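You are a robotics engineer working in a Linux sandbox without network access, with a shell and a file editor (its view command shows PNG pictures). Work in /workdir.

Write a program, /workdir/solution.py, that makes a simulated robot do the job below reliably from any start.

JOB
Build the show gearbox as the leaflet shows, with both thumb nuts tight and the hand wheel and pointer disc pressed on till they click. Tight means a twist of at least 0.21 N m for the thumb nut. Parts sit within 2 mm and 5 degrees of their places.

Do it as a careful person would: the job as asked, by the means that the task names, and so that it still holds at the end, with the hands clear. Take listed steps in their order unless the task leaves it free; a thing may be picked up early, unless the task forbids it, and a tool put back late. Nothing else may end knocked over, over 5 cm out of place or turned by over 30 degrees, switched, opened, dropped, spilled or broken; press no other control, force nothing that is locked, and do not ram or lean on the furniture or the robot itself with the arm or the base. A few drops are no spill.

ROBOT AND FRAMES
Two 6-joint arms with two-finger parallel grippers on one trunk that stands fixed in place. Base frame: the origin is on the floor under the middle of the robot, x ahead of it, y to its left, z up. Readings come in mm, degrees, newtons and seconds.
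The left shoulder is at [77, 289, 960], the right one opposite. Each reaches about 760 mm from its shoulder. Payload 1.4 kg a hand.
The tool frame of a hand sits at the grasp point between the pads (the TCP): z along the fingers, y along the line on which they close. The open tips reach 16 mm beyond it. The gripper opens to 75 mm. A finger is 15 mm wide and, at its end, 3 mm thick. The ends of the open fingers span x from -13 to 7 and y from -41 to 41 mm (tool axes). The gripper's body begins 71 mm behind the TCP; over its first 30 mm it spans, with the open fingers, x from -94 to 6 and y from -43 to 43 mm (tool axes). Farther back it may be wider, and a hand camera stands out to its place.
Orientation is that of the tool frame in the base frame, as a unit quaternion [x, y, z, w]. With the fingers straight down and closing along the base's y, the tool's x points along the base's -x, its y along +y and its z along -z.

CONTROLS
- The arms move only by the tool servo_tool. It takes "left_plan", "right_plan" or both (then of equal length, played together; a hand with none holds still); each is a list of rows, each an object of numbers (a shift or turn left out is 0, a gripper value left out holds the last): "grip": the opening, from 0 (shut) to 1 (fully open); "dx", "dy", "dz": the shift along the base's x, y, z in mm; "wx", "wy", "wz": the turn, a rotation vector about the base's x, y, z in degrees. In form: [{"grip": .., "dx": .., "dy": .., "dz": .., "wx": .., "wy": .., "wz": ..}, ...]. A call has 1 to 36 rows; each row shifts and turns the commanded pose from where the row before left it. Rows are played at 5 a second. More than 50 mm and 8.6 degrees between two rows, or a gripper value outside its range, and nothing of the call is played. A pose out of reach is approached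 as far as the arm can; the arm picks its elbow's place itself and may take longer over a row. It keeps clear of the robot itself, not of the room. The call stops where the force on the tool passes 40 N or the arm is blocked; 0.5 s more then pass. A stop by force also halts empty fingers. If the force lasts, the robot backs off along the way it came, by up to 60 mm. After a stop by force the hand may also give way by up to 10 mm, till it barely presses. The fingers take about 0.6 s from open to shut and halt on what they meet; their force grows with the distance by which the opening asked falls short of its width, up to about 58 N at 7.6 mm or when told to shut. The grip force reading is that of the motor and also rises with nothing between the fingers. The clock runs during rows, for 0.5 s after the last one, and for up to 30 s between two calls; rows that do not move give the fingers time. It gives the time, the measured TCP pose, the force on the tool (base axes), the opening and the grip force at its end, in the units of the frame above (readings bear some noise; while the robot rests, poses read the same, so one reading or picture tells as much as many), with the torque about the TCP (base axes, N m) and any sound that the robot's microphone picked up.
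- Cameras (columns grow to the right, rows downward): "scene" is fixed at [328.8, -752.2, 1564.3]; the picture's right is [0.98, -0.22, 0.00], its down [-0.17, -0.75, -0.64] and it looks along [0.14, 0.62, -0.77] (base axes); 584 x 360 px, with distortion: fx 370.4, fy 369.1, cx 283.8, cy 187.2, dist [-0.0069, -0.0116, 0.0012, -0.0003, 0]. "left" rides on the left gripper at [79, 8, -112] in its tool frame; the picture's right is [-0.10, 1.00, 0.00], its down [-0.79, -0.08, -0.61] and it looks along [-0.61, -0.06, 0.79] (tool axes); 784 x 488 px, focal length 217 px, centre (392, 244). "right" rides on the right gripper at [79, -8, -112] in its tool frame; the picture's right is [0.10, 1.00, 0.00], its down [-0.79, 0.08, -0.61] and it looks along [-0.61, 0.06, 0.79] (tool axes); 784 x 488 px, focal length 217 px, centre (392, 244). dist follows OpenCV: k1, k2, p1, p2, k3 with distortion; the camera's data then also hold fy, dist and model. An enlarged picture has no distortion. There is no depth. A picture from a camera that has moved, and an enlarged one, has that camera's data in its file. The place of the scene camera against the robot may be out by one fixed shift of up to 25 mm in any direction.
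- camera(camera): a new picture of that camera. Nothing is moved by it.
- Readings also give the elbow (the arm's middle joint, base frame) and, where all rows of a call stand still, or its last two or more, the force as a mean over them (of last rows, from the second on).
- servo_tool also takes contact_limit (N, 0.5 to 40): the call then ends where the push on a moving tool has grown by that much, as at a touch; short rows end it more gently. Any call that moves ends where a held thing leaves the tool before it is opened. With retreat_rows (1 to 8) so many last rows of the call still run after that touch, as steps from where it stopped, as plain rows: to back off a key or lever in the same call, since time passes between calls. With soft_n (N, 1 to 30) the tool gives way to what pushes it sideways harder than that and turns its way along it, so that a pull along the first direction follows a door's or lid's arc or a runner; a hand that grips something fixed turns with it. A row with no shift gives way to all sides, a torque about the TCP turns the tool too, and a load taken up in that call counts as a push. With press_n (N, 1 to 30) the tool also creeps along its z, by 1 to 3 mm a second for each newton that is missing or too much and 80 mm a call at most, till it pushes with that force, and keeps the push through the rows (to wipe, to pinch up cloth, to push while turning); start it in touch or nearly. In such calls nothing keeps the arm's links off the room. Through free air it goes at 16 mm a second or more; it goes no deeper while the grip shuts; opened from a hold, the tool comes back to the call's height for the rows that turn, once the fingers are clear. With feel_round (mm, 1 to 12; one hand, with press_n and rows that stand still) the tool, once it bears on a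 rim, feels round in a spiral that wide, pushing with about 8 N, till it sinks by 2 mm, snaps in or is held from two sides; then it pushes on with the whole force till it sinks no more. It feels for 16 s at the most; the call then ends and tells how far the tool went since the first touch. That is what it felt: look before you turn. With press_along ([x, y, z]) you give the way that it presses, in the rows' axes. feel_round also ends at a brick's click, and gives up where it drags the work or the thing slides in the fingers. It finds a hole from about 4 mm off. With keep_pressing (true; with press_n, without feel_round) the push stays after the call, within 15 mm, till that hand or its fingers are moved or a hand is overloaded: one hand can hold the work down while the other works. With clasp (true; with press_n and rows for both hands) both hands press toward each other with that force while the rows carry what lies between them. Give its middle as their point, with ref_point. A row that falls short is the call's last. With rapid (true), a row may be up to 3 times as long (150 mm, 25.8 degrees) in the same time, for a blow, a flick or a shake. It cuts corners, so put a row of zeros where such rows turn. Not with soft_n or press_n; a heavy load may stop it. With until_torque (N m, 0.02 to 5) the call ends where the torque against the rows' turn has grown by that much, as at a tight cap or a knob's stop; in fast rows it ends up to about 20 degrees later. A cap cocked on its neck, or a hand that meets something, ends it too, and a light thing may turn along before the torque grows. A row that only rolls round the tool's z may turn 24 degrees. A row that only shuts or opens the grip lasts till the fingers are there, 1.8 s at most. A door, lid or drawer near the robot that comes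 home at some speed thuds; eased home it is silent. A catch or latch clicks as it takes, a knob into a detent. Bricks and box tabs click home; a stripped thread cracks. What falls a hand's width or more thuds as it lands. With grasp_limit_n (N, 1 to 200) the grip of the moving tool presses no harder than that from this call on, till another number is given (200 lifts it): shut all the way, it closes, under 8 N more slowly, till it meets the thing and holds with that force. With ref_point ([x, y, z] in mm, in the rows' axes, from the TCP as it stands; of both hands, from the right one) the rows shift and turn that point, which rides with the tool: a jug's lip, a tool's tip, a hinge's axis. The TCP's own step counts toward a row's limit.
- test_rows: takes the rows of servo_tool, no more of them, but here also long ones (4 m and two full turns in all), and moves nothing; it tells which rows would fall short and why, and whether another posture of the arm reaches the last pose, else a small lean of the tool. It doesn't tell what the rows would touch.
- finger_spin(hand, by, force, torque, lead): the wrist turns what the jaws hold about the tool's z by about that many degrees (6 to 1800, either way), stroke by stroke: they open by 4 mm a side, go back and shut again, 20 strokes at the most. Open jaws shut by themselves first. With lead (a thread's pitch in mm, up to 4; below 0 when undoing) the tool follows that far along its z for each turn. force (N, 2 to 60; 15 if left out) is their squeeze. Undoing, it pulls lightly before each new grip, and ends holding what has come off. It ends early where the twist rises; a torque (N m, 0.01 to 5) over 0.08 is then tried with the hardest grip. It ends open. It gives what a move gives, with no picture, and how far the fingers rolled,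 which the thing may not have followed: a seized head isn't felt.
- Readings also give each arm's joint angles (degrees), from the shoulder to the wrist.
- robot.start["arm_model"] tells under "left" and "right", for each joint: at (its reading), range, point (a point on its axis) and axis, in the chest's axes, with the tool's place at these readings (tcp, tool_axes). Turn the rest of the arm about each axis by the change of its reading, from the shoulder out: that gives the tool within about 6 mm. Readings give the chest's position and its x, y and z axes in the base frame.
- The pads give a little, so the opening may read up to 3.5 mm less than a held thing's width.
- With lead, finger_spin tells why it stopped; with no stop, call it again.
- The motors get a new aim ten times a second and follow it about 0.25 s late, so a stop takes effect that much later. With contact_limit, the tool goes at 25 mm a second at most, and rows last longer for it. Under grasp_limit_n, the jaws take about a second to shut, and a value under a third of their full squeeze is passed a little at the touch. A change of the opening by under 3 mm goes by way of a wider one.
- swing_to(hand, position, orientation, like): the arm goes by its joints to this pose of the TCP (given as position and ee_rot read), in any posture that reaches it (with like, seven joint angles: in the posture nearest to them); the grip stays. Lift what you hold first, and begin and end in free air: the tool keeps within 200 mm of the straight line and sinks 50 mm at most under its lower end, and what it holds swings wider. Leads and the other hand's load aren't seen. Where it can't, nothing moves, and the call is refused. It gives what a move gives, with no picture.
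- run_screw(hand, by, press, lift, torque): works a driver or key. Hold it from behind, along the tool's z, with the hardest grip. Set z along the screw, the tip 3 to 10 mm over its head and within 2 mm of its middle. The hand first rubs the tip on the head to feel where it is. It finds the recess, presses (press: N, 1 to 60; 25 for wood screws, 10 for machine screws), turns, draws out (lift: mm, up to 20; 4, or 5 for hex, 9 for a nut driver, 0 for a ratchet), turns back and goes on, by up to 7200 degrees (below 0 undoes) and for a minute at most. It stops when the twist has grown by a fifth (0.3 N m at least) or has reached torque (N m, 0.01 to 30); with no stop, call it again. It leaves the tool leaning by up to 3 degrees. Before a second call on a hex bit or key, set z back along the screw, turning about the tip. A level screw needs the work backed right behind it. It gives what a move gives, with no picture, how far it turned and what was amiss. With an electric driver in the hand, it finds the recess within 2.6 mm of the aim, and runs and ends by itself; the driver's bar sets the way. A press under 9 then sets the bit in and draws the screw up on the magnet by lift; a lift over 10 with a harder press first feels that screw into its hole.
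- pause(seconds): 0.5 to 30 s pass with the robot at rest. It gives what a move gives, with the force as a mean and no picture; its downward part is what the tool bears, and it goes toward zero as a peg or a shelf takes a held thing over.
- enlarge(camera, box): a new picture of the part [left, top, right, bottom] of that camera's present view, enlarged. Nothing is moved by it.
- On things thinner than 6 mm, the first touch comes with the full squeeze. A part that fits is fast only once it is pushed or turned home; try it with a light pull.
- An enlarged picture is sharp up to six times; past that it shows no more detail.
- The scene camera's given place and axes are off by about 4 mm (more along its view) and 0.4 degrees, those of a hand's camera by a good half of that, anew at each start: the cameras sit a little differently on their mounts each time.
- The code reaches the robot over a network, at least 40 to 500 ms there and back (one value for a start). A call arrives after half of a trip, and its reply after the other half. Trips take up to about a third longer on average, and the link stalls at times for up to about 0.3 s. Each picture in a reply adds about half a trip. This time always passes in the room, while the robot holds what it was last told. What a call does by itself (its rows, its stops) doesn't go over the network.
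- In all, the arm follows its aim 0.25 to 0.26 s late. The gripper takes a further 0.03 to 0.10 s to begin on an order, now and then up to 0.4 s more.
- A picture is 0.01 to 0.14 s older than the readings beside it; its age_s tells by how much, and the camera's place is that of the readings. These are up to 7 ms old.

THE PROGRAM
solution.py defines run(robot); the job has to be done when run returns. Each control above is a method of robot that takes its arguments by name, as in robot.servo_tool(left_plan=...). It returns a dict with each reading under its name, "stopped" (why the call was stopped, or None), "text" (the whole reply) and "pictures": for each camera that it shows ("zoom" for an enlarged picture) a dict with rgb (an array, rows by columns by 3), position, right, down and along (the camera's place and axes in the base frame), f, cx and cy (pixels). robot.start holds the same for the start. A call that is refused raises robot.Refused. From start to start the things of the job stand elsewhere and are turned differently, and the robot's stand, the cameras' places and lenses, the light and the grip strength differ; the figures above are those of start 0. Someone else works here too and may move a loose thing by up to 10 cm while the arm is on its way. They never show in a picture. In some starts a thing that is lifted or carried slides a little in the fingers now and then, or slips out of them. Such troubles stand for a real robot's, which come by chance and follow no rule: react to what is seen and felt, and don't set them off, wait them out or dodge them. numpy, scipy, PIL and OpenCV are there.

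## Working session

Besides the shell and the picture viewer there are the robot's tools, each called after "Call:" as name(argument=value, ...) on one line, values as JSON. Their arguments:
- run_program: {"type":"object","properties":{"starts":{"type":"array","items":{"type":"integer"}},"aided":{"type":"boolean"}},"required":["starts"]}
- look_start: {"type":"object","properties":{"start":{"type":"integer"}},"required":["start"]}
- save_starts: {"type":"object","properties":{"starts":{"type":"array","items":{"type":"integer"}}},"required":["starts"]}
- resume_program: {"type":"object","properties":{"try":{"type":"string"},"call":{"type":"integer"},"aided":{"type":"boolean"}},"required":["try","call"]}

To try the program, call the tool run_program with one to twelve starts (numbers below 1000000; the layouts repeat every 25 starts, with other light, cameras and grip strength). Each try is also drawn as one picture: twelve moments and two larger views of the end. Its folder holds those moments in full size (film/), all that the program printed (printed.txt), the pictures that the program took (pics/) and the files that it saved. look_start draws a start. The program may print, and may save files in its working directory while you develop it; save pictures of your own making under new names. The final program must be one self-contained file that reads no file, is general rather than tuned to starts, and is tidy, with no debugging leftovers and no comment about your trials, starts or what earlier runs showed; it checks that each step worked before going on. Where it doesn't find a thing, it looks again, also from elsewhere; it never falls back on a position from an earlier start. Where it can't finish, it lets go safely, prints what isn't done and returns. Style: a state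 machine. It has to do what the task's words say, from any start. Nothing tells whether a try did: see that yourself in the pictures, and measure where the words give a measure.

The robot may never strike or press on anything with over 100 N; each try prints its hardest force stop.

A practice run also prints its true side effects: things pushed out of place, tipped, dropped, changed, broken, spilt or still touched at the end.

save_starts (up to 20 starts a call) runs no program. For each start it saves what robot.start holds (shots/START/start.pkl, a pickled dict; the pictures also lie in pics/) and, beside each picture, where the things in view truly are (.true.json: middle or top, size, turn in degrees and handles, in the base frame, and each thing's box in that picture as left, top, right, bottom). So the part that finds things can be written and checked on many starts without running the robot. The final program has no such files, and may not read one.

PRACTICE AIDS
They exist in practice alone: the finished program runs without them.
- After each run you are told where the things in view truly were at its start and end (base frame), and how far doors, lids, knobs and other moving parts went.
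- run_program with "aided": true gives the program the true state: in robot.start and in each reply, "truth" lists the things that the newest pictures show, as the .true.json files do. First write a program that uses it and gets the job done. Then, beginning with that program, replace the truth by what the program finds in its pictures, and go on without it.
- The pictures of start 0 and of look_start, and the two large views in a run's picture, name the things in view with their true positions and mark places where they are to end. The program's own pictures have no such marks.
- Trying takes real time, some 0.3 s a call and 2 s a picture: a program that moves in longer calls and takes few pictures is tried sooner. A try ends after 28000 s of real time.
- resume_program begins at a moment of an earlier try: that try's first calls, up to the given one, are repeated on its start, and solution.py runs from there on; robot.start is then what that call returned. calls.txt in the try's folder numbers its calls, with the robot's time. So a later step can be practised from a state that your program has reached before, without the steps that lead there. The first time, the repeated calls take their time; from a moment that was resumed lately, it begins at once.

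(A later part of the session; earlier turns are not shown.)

```bash
cd /workdir; ls; ls runs runs/011_start2; cat runs/011_start2/notes.txt
```

```text
__pycache__
cache
pics
runs
shots
solution.py
src
start0
tools
view
runs:
002_start0
003_start11
004_start11
005_start2
006_start0
006_start11
007_start0
007_start1
007_start2
007_start4
007_start5
007_start7
007_start9
008_start2
009_start2
010_start2
011_start2

runs/011_start2:
calls.txt
ck0.pkl
ck1.pkl
ck2.pkl
ck3.pkl
ck4.pkl
film
film.png
notes.txt
pics
printed.txt
sk0062_hover.jpg
sk0073_hand.jpg
sk0096_verify.jpg
sk0098_hover.jpg
sk0112_hand.jpg
sk0124_verify.jpg
sk0126_hover.jpg
sk0141_hand.jpg
sk0158_verify.jpg
sk0160_hover.jpg
sk0171_hand.jpg
sk0185_verify.jpg
sk0188_hover.jpg
solution.py
[0 0s] -- survey
[4 7s]   ! camera None {'taken': ''}
[6 11s]   ! camera None {'taken': ''}
[8 14s]   ! camera None {'taken': ''}
[9 15s]   ! enlarge None {'4.24 times; it has an f, cx and cy of its own': ''}
[11 19s]   ! camera None {'taken': ''}
[13 22s]   ! camera None {'taken': ''}
[15 26s]   ! camera None {'taken': ''}
[16 27s]   ! enlarge None {'4.24 times; it has an f, cx and cy of its own': ''}
[18 31s]   ! camera None {'taken': ''}
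[20 35s]   ! camera None {'taken': ''}
[22 39s]   ! camera None {'taken': ''}
[23 40s]   ! enlarge None {'4.24 times; it has an f, cx and cy of its own': ''}
[25 44s]   ! camera None {'taken': ''}
[27 47s]   ! camera None {'taken': ''}
[29 50s]   ! camera None {'taken': ''}
[30 51s]   ! enlarge None {'4.24 times; it has an f, cx and cy of its own': ''}
[33 58s]   ! camera None {'taken': ''}
[35 61s]   ! camera None {'taken': ''}
[37 65s]   ! camera None {'taken': ''}
[38 66s]   ! enlarge None {'4.26 times; it has an f, cx and cy of its own': ''}
[40 69s]   ! camera None {'taken': ''}
[42 71s]   ! camera None {'taken': ''}
[44 75s]   ! camera None {'taken': ''}
[45 76s]   ! enlarge None {'4.26 times; it has an f, cx and cy of its own': ''}
[47 80s]   ! camera None {'taken': ''}
[49 83s]   ! camera None {'taken': ''}
[51 87s]   ! camera None {'taken': ''}
[52 88s]   ! enlarge None {'4.26 times; it has an f, cx and cy of its own': ''}
[54 91s]   ! camera None {'taken': ''}
[56 94s]   ! camera None {'taken': ''}
[58 97s]   ! camera None {'taken': ''}
[59 98s]   ! enlarge None {'4.26 times; it has an f, cx and cy of its own': ''}
[60 155s] found holder with the shafts [560.22 173.49 739.47] 1.21; bridge plate [325.24 -96.03 752.45] 1.12; base [465.46 -97.45 739.89] 1.07; hand wheel [ 604.61 -217.58  739.75] 1.27; bush [ 467.53 -372.91  739.91] 1.23; thumb nut [573.63  31.15 739.87] 1.23; bush [ 389.58 -166.87  739.79] 1.22; pillar [ 537.8  -446.36  739.92] 1.21; thumb nut [382.77 -58.71 740.37] 1.20; pointer disc [ 577.04 -324.09  739.71] 1.20; long spacer [ 550.21 -122.58  740.18] 1.18; output gear [ 409.94 -287.57  739.9 ] 1.17; short spacer [ 603.93 -115.26  740.16] 1.17; pillar [269.3  -91.68 739.98] 1.15; yellow double gear [395.88 190.65 740.47] 1.14; short spacer [639.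   256.81 739.92] 1.11; blue double gear [ 419.7  -509.34  740.17] 1.10; input pinion [493.48 264.47 740.1 ] 1.04;
[60 155s] errors [ 0.67 -0.28 -0.2  -3.92 -0.51  4.64  0.04  0.01  0.23  0.46 -2.78  1.46  0.08  0.34 -0.31 -0.    0.15 -0.17 -0.16] [-0.3 -1.   2.2] [-0.59  0.29  0.22 -2.44  0.36  0.89  0.03  0.01  0.24  0.48 -0.51 -4.21  0.91  0.06 -0.81 -0.    0.06 -0.13  0.02] [ 1.2  2.2 -2.8]
[60 156s] -- choose
[60 156s] === step 0
[60 159s] plan shaft [565.43 233.26 745.  ] left 20 [ -7.51 -39.73] 2.53
[60 159s] -- approach
[62 183s]   ! enlarge None {'4.99 times; it has an f, cx and cy of its own': ''}
[62 184s] hover [ 0.06 -0.25  0.06  0.03  0.32 -0.12] 0.99
[62 184s] -- grasp
[63 185s]    home [ -1.86  -0.68 -24.6 ] [0.08 0.26 0.22] [-3.3  1.   0.6]
[64 186s]    home [ -0.05   1.17 -12.74] [ 0.13 -0.09 -0.  ] [3.1 0.5 0.2]
[65 186s]    home [ 0.18  1.79 -6.09] [ 0.17  0.02 -0.08] [-0.1 -0.3  0.5]
[66 187s]    home [ 0.06  1.21 -2.9 ] [-0.03  0.16 -0.13] [0.2 0.5 0.6]
[67 188s]    home [0.3  0.59 0.5 ] [-0.05 -0.19 -0.13] [-1.   0.1  0.2]
[68 189s] grasp 6.6 53.2 [ 1.25 -0.33  0.87] [ 0.29 -0.44  0.03  0.06  0.13 -0.48]
[68 189s] -- carry
[69 192s] lifted 6.6 [ 0.4  0.1 -1. ] None
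[70 197s] carried 6.6 [ 1.04 -0.22  0.09] None
[70 197s] -- align
[71 198s]   ! camera None {'taken': ''}
[72 199s]   ! enlarge None {'4.51 times; it has an f, cx and cy of its own': ''}
[73 200s]   ! enlarge None {'3.94 times; it has an f, cx and cy of its own': ''}
[73 200s] register left [0.63 0.06 0.49] [0.07 0.16 0.03] 0.81 [0.06 0.06 0.1  0.03 0.05 0.03]
[73 200s] register right [-0.09 -1.41 -0.48] [-0.05  0.11 -0.01] 0.75 [0.17 0.24 0.18 0.04 0.05 0.04]
[73 200s] in hand [-0.5  -0.42  0.19 -0.13 -0.24  1.86] 0.94 [0.08 0.09 0.1  0.2  0.18 3.52] mono [ 0.25 -0.26 -0.38  0.14  0.14 -1.55]
[73 200s] -- insert
[73 200s]    home [  0.35   0.4  -23.84] [ 0.41  0.63 -1.9 ] [ 1.04 -0.22  0.09]
[74 202s]    home [ 2.64 -0.68 -8.53] [-0.53 -0.37  0.02] [-3.3  2.8 -0.3]
[75 203s]    home [-1.09  2.88 -6.09] [ 0.42  0.36 -0.03] [-0.2 -0.8  0.2]
[76 204s]    home [-1.07  0.27 -1.62] [ 0.32  0.07 -0.11] [ 4.5 -3.1 -0.8]
[77 205s]    home [-0.05 -1.35  0.62] [-0.   -0.17  0.15] [-1.6  1.4 -0.7]
[78 206s]    home [-0.34 -1.7   1.67] [-0.19 -0.26  0.13] [-2.4  1.6 -1.2]
[79 208s]    home [-0.79 -0.38  1.72] [-0.1   0.11  0.06] [ 1.6 -0.1  0.1]
[80 209s]    home [-0.39 -0.78  1.64] [-0.26 -0.07 -0.22] [-2.1  2.2 -1. ]
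[82 212s] down [-0.52 -0.64] 14.49 [ 5.5 -5.1 -0.4] None 
[83 213s] down [-0.13 -0.52] 12.8 [ 2.7 -2.   0.2] None 
[84 214s] down [-0.32 -0.23] 12.83 [-0.6  0.4 -0.4] None 
[85 216s] down [-0.75 -0.4 ] 11.9 [0.2 0.3 1. ] None 
[86 217s] down [-1.13 -0.53] 7.25 [ 5.3 -3.7 -0.4] None 
[87 219s] down [-0.82 -0.07] 4.52 [ 1.6 -1.5  3.1] None 
[88 221s] down [-0.34 -0.12] 4.33 [ 1.5 -1.2  5.6] None 
[89 222s] down [-0.43 -0.4 ] 3.82 [-4.6  4.4  5.8] None 
[90 225s] down [ 0.05 -0.56] 3.95 [ 0.7 -0.7  7.8] None 
[91 226s] down [ 0.18 -0.71] 3.76 [-2.   1.9 10. ] None 
[91 226s] -- release
[94 231s] -- verify
[95 232s]   ! enlarge None {'3.96 times; it has an f, cx and cy of its own': ''}
[96 233s]   ! enlarge None {'5.95 times; it has an f, cx and cy of its own': ''}
[96 233s] verify [ 0.44  0.04  0.4  -0.01  0.09 -0.35] 0.98
[96 233s] -- choose
[96 233s] === step 1
[96 237s] plan shaft [561.95 193.41 745.  ] left 20 [-11.98 -42.94] 3.18
[96 237s] -- approach
[98 243s]   ! enlarge None {'4.83 times; it has an f, cx and cy of its own': ''}
[98 243s] hover [ 0.07 -0.   -0.05 -0.06  0.06 -0.27] 0.94
[98 243s] -- grasp
[99 244s]    home [  0.01   1.31 -25.29] [-0.06 -0.32  0.01] [-0.9  0.6  0.5]
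[100 245s]    home [ -0.75  -0.02 -12.37] [ 0.12  0.01 -0.08] [-0.5 -0.3  0.8]
[101 246s]    home [ 0.3  -0.68 -6.8 ] [ 0.13  0.12 -0.18] [-4.1  0.6  2. ]
[102 247s]    home [ 1.3  -1.13 -1.22] [-0.08 -0.24 -0.18] [-1.7  0.3 -0.5]
[103 248s]    home [ 0.56 -1.    1.52] [-0.07 -0.35 -0.2 ] [-6.3  0.4  0.4]
[104 248s]    home [-1.5  -0.26  1.65] [-0.08  0.23  0.08] [-0.7  0.8 -0.5]
[105 249s]    home [-0.49 -0.27  2.29] [-0.   0.1  0.1] [ 1.   0.3 -0.4]
[106 250s]    home [-0.33  0.34  1.19] [-0.02  0.11  0.23] [ 7.1 -1.2 -0.7]
[107 251s] grasp 6.6 53.6 [-1.27  0.52 -0.06] [-1.27 -0.17  0.36 -0.01 -0.39  0.13]
[107 251s] -- carry
[108 254s] lifted 6.6 [-1.5  1.2 -1.3] None
[109 259s] carried 6.6 [-1.67  1.76 -0.21] None
[109 259s] -- align
[110 261s]   ! camera None {'taken': ''}
[111 262s]   ! enlarge None {'4.43 times; it has an f, cx and cy of its own': ''}
[112 263s]   ! enlarge None {'3.94 times; it has an f, cx and cy of its own': ''}
[112 263s] register left [ 1.59 -1.45  0.79] [0.09 0.13 0.08] 0.81 [0.05 0.05 0.08 0.04 0.05 0.03]
[112 263s] register right [-0.12 -1.2  -0.46] [-0.06  0.1   0.02] 0.72 [0.18 0.23 0.2  0.04 0.05 0.04]
[112 263s] in hand [ 0.47 -0.84  0.24 -0.15 -0.26 -0.13] 0.96 [0.08 0.09 0.09 0.22 0.2  3.8 ] mono [ 0.12 -0.13 -0.18  0.01  0.01 -0.22]
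[112 263s] -- insert
[112 263s]    home [ -2.72   1.16 -27.17] [ 1.55  1.43 -0.22] [-1.67  1.76 -0.21]
[113 265s]    home [-0.14 -0.45 -8.71] [-0.51 -0.59 -0.03] [-4.6  4.6 -0.4]
[114 267s]   ! servo_tool stopped in row 1 (left hand): the force on the tool changed by as much as was asked; the commanded pose now lies on the row's line, as far along as the tool got {'stopped in row 1 (left hand)': "the force on the tool changed by as much as was asked; the commanded pose now lies on the row's line, as far along as the tool got"}
[115 269s] down [0.82 3.04] 16.36 [-0.4  0.4 -0.1] None 
[116 271s] down [-0.   -0.88] 16.28 [ 4.  -4.4  0.7] None 
[117 272s] down [-0.49 -1.09] 14.98 [ 0.1 -0.3  0.2] None 
[118 274s]   ! servo_tool stopped in row 1 (left hand): the force on the tool changed by as much as was asked; the commanded pose now lies on the row's line, as far along as the tool got {'stopped in row 1 (left hand)': "the force on the tool changed by as much as was asked; the commanded pose now lies on the row's line, as far along as the tool got"}
[118 274s] down [-0.57 -0.16] 11.86 [-1.3  1.7  0.2] stopped in row 1 (left hand): the force on the tool changed by as much as was asked; the commanded pose now lies on the row's line, as far along as the tool got {'stopped in row 1 (left hand)': "the force on the tool changed by as much as was asked; the commanded pose now lies on the row's line, as far along as the tool got"}
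[119 309s]   ! servo_tool None {'the left tool went since the first touch': [0.4, -0.1, 0.0]}
[119 309s] felt [-1.21 -0.01] 3.42 time: 182.2
left_position: [461.8, -60.3, 795.2]
left_ee_rot: [0.394, 0.908, -0.044, 0.135]
left_contact_force: [-5.2, 4.2, 9.0]
left_mean force: [-2.21, 1.94, 8.6]
left_torque: [0.01, 0.07, -0.03]
left_opening: 6.6
left_grasp_force: 52.7
left_joint angles: [42.3, 67.1, 0.0, 42.2, 54.4, 90.3, -4.6]
left_elbow: [255.1, 123.0, 1063.0]
right_position: [271.9, -439.0, 949.8]
right_ee_rot: [-0.001, 0.999, 0.001, 0.053]
right_contact_force: [-0.4, 0.1, 0.5]
right_mean force: [-0.05, 0.0, 0.04]
right_torque: [0.01, 0.0, 0.04]
right_opening: 75.0
right_grasp_force: 0.0
right_joint angles: [-30.3, -0.2, 0.0, 111.0, 64.1, 86.9, -30.3]
right_elbow: [76.1, -310.0, 1224.0]
left joints allow a turn about the tool's z of: [110.0, -120.0]
the left tool went since the first touch: [0.4, -0.1, 0.0]
chest position: [-0.1, 0.0, 960.0]
chest axes: [[1.0, 0.0, 0.0002], [0.0, 1.0, -0.0001], [-0.0002, 0.0001, 1.0]]
[119 309s] -- release
[122 314s] -- verify
[123 315s]   ! enlarge None {'3.79 times; it has an f, cx and cy of its own': ''}
[124 316s]   ! enlarge None {'5.98 times; it has an f, cx and cy of its own': ''}
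[124 316s] verify [-1.47  0.29  1.55 -0.27 -0.23 -0.07] 0.95
[124 316s] -- choose
[124 316s] === step 2
[124 319s] plan shaft [558.48 153.57 745.  ] left 28 [-16.36 -45.85] 3.68
[124 319s] -- approach
[126 325s]   ! enlarge None {'4.38 times; it has an f, cx and cy of its own': ''}
[126 325s] hover [ 0.45  1.26 -0.07  0.16  0.03  0.05] 0.91
[126 325s] -- grasp
[127 326s]    home [ -5.8    0.66 -36.57] [ 0.08  1.58 -0.25] [ 1.6 -0.1  0.3]
[128 327s]    home [ -1.04  -0.85 -16.9 ] [-0.31  0.26 -0.24] [-2.3  0.6 -0.3]
[129 328s]    home [ -1.11  -0.94 -10.01] [ 0.    0.2  -0.15] [-3.5  1.1  0. ]
[130 329s]    home [ 0.83 -0.83 -2.65] [-0.09 -0.02 -0.13] [-4.1  1.1  1. ]
[131 330s]    home [ 1.24 -0.6   0.89] [ 0.07 -0.43  0.3 ] [-1.1  1.3  0.7]
[132 331s]    home [-1.09  0.3  -0.25] [-0.    0.03  0.1 ] [ 1.4 -0.8  0.1]
[133 332s]    home [-1.19 -0.09  0.13] [-0.08  0.09  0.05] [-0.5  0.4  0.4]
[134 333s]    home [ 2.   -0.02  2.99] [ 0.01 -0.39  0.19] [-2.   0.8 -0.2]
[136 336s] grasp 6.8 53.0 [ 0.05 -0.27  0.19] [-0.12 -0.55 -0.07  0.09 -0.02  0.02]
[136 336s] -- carry
[137 338s] lifted 6.8 [ 0.6  0.5 -1.5] None
[138 346s] carried 6.8 [-0.46  0.54  0.57] None
[138 346s] -- align
[139 347s]   ! camera None {'taken': ''}
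[140 348s]   ! enlarge None {'4.21 times; it has an f, cx and cy of its own': ''}
[141 350s]   ! enlarge None {'3.94 times; it has an f, cx and cy of its own': ''}
[141 350s] register left [ 0.73 -0.98  0.5 ] [ 0.08  0.1  -0.07] 0.79 [0.07 0.11 0.11 0.04 0.05 0.04]
[141 350s] register right [-0.06 -0.57 -0.36] [-0.05  0.1  -0.07] 0.71 [0.2  0.22 0.21 0.04 0.06 0.04]
[141 350s] in hand [-0.77 -0.86 -0.22 -0.34  0.37 -0.84] 0.97 [0.08 0.09 0.07 0.21 0.19 3.82] mono [-0.06  0.05  0.02 -0.07 -0.    0.6 ]
[141 350s] -- insert
[141 350s]    home [ -1.79  -0.29 -25.44] [1.08 0.24 0.38] [-0.46  0.54  0.57]
[142 352s]    home [-0.18 -0.87 -8.2 ] [-0.41 -0.26  0.28] [-1.8  1.9  0.4]
[143 354s]    home [ 1.17 -1.2   1.06] [-0.14 -0.25 -0.06] [ 1.9 -1.   0.4]
[144 355s]    home [ 0.95  0.08 -0.36] [-0.04 -0.29  0.07] [-4.5  5.6 -0.6]
[145 356s]    home [-0.05  0.49  0.42] [0.05 0.03 0.1 ] [-0.8  0.7 -0.5]
[146 358s] down [-0.53 -1.15] 16.96 [ 0.2 -0.9 -0.1] None 
[147 360s] down [-0.33 -1.  ] 14.82 [ 3.9 -3.7  0.4] None 
[148 362s] down [-0.11 -0.43] 12.84 [-1.5  1.2  0.1] None 
[149 364s] down [ 0.15 -0.67] 9.94 [-1.2  0.4  0.3] None 
[150 367s] down [ 0.9  -0.73] 5.23 [ 3.  -2.8  0.8] None 
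[151 369s] down [ 1.1  -0.58] 4.08 [-2.9  2.3  4.2] None 
[152 371s] down [-0.09 -0.44] 4.1 [-0.4  1.5  5.7] None 
[153 374s]   ! servo_tool stopped in row 3 (left hand): the force on the tool changed by as much as was asked; the commanded pose now lies on the row's line, as far along as the tool got {'stopped in row 3 (left hand)': "the force on the tool changed by as much as was asked; the commanded pose now lies on the row's line, as far along as the tool got"}
[153 374s] down [-0.29 -0.28] 4.59 [-1.5  1.8  0.2] stopped in row 3 (left hand): the force on the tool changed by as much as was asked; the commanded pose now lies on the row's line, as far along as the tool got {'stopped in row 3 (left hand)': "the force on the tool changed by as much as was asked; the commanded pose now lies on the row's line, as far along as the tool got"}
[153 374s] -- release
[156 378s] -- verify
[157 379s]   ! enlarge None {'4.00 times; it has an f, cx and cy of its own': ''}
[158 381s]   ! enlarge None {'5.98 times; it has an f, cx and cy of its own': ''}
[158 381s] verify [-0.9   0.53  2.14 -0.2   0.12  6.75] 0.92
[158 381s] -- choose
[158 381s] === step 3
[158 382s] plan shaft [555.   113.72 745.  ] left 35 [-20.61 -48.5 ] 4.98
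[158 382s] -- approach
[160 388s]   ! enlarge None {'3.90 times; it has an f, cx and cy of its own': ''}
[160 388s] hover [-0.13 -0.17 -0.2  -0.05 -0.21 -0.08] 0.9
[160 388s] -- grasp
[161 389s]    home [ -1.38   3.37 -32.34] [0.83 0.68 0.13] [ 0.6 -1.4  2.1]
[162 390s]    home [  0.67   1.73 -15.95] [0.13 0.1  0.04] [ 0.3 -0.9  0.3]
[163 391s]    home [ 1.24 -0.46 -5.23] [-0.34 -0.4   0.04] [-3.  -0.9  0.4]
[164 392s]    home [-0.68  0.19 -2.44] [-0.06  0.4   0.08] [-2.2  0.5  1. ]
[165 393s]    home [-0.23 -0.24 -0.56] [-0.33 -0.05  0.1 ] [-4.9  2.1  0.4]
[166 395s] grasp 6.6 53.3 [ 0.63 -0.33  1.21] [ 0.62  0.33 -0.26 -0.07  0.13  0.13]
[166 395s] -- carry
[167 397s] lifted 6.8 [-0.1 -1.1 -3. ] None
[168 401s] carried 6.6 [-1.01  2.03  0.37] None
[168 401s] -- align
[169 402s]   ! camera None {'taken': ''}
[170 403s]   ! enlarge None {'4.04 times; it has an f, cx and cy of its own': ''}
[171 404s]   ! enlarge None {'3.94 times; it has an f, cx and cy of its own': ''}
[171 404s] register left [ 0.43 -0.86  0.52] [-0.04  0.14 -0.05] 0.77 [0.06 0.1  0.1  0.05 0.05 0.05]
[171 404s] register right [-0.13 -0.6  -0.29] [-0.06  0.1  -0.08] 0.72 [0.21 0.22 0.23 0.04 0.06 0.04]
[171 405s] in hand [ 0.01  0.72 -0.18  0.53  0.18  1.49] 0.96 [0.07 0.08 0.07 0.2  0.18 3.59] mono [-0.06  0.05  0.03 -0.21 -0.13 -1.42]
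[171 405s] -- insert
[171 405s]    home [ -0.79  -3.62 -20.13] [-0.45 -0.17 -1.88] [-1.01  2.03  0.37]
[172 406s]    home [-1.24  0.69 -8.13] [-0.04  0.23 -0.07] [-4.1  4.6 -1.1]
[173 408s]    home [ 0.35  1.86 -6.39] [0.29 0.04 0.22] [ 0.5 -1.3  0.1]
[174 409s]    home [ 0.9  -0.29 -1.04] [ 0.   -0.02  0.18] [ 4.  -4.6  0.2]
[175 411s]    home [ 0.76 -0.8   0.57] [-0.1  -0.08  0.14] [-1.9  1.3 -0.1]
[176 412s]    home [0.21 0.17 0.45] [ 0.03 -0.14  0.08] [-0.8  1.1 -0.1]
[177 413s] down [-0.33 -1.8 ] 17.19 [ 4.5 -3.9  0. ] None 
[178 414s] down [-0.63 -0.03] 11.31 [ 0.7 -1.3 -0.9] None 
[179 416s]   ! servo_tool stopped in row 1 (left hand): the force on the tool changed by as much as was asked; the commanded pose now lies on the row's line, as far along as the tool got {'stopped in row 1 (left hand)': "the force on the tool changed by as much as was asked; the commanded pose now lies on the row's line, as far along as the tool got"}
[179 416s] down [ 0.35 -0.39] 10.78 [ 3.6 -4.2  0. ] stopped in row 1 (left hand): the force on the tool changed by as much as was asked; the commanded pose now lies on the row's line, as far along as the tool got {'stopped in row 1 (left hand)': "the force on the tool changed by as much as was asked; the commanded pose now lies on the row's line, as far along as the tool got"}
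[180 446s]   ! servo_tool None {'the left tool went since the first touch': [-0.2, -0.4, -0.1]}
[180 446s] felt [ 0.68 -1.2 ] 3.31 time: 265.8
left_position: [464.2, -137.8, 793.0]
left_ee_rot: [0.434, 0.856, -0.102, 0.263]
left_contact_force: [-3.7, 3.8, 11.4]
left_mean force: [-3.24, 3.89, 8.92]
left_torque: [0.26, 0.11, 0.03]
left_opening: 6.6
left_grasp_force: 52.6
left_joint angles: [47.6, 63.8, 0.0, 53.2, 30.2, 89.7, -6.0]
left_elbow: [233.0, 110.0, 1077.0]
right_position: [271.7, -439.2, 949.8]
right_ee_rot: [0.0, 0.999, 0.001, 0.052]
right_contact_force: [-0.1, -0.2, 0.3]
right_mean force: [0.01, 0.02, 0.03]
right_torque: [-0.01, -0.02, 0.02]
right_opening: 75.0
right_grasp_force: 0.0
right_joint angles: [-30.4, -0.2, 0.0, 111.0, 64.1, 86.9, -30.3]
right_elbow: [76.1, -310.0, 1224.0]
left joints allow a turn about the tool's z of: [110.0, -120.0]
the left tool went since the first touch: [-0.2, -0.4, -0.1]
chest position: [-0.1, 0.0, 960.0]
chest axes: [[1.0, 0.0, 0.0002], [0.0, 1.0, -0.0002], [-0.0002, 0.0002, 1.0]]
[180 446s] -- release
[182 450s]   ! servo_tool stopped in row 1 (left hand): the force on the tool passed its limit at 40 N (the readings are from after the stop); the commanded pose is now the measured one {'stops so far': '1, the hardest at 40 N', 'stopped in row 1 (left hand)': 'the force on the tool passed its limit at 40 N (the readings are from after the stop); the commanded pose is now the measured one'}
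[183 452s]   ! servo_tool None {'stops so far': '1, the hardest at 40 N'}
[183 452s] -- verify
[184 453s]   ! enlarge None {'3.64 times; it has an f, cx and cy of its own': ''}
[185 455s]   ! enlarge None {'5.95 times; it has an f, cx and cy of its own': ''}
[185 455s] verify [-0.4   0.02  0.64 -0.12  0.1  -2.55] 0.93
[185 455s] -- choose
[185 455s] === step 4
[185 456s] plan short spacer [ 603.93 -115.26  740.16] right 28 [48.77 24.27] 5.32
[186 459s]   ! servo_tool None {'stops so far': '1, the hardest at 40 N'}
[186 459s] -- approach
[187 463s]   ! servo_tool None {'stops so far': '1, the hardest at 40 N'}
[188 464s]   ! enlarge None {'5.95 times; it has an f, cx and cy of its own': ''}
[188 464s] hover [-0.79  0.07 -0.3  -0.01  0.01 -0.34] 0.91
[188 464s] -- grasp
[189 465s]   ! servo_tool None {'stops so far': '1, the hardest at 40 N'}
[189 465s]    home [107.21 113.78 -84.63] [ 3.11 -5.99 16.87] [-0.4 -0.9 -0.4]
[190 466s]   ! servo_tool None {'stops so far': '1, the hardest at 40 N'}
[190 466s]    home [107.21 113.78 -84.63] [ 3.11 -5.99 16.87] [-0.3  0.2  0.7]
[191 466s]   ! servo_tool None {'stops so far': '1, the hardest at 40 N'}
[191 466s]    home [107.21 113.78 -84.63] [ 3.11 -5.99 16.87] [-0.2 -0.5  0.7]
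[192 467s]   ! servo_tool None {'stops so far': '1, the hardest at 40 N'}
[192 467s]    home [107.21 113.78 -84.63] [ 3.11 -5.99 16.87] [-0.8 -0.2  0.8]
[193 469s]   ! servo_tool None {'stops so far': '1, the hardest at 40 N'}
[193 469s]    home [107.21 113.78 -84.63] [ 3.11 -5.99 16.87] [-0.6 -0.1  0.2]
[194 470s]   ! servo_tool None {'stops so far': '1, the hardest at 40 N'}
[194 470s]    home [107.21 113.78 -84.63] [ 3.11 -5.99 16.87] [-0.9 -0.6  0.2]
[195 471s]   ! servo_tool None {'stops so far': '1, the hardest at 40 N'}
[195 471s]    home [107.21 113.78 -84.63] [ 3.11 -5.99 16.87] [0.7 0.6 0.4]
[196 473s]   ! servo_tool None {'stops so far': '1, the hardest at 40 N'}
[196 473s]    home [107.21 113.78 -84.63] [ 3.11 -5.99 16.87] [-0.6  0.9  0.8]
[197 474s]   ! servo_tool None {'stops so far': '1, the hardest at 40 N'}
[198 475s]   ! servo_tool None {'stops so far': '1, the hardest at 40 N'}
[198 475s] grasp 0.0 40.6 [ 1.26 -0.13  0.13] [ 0.34  0.14  0.08  0.06  0.04 -0.03]
[198 475s] -- finish
[199 476s]   ! servo_tool None {'stops so far': '1, the hardest at 40 N'}
[200 478s]   ! servo_tool None {'stops so far': '1, the hardest at 40 N'}
```

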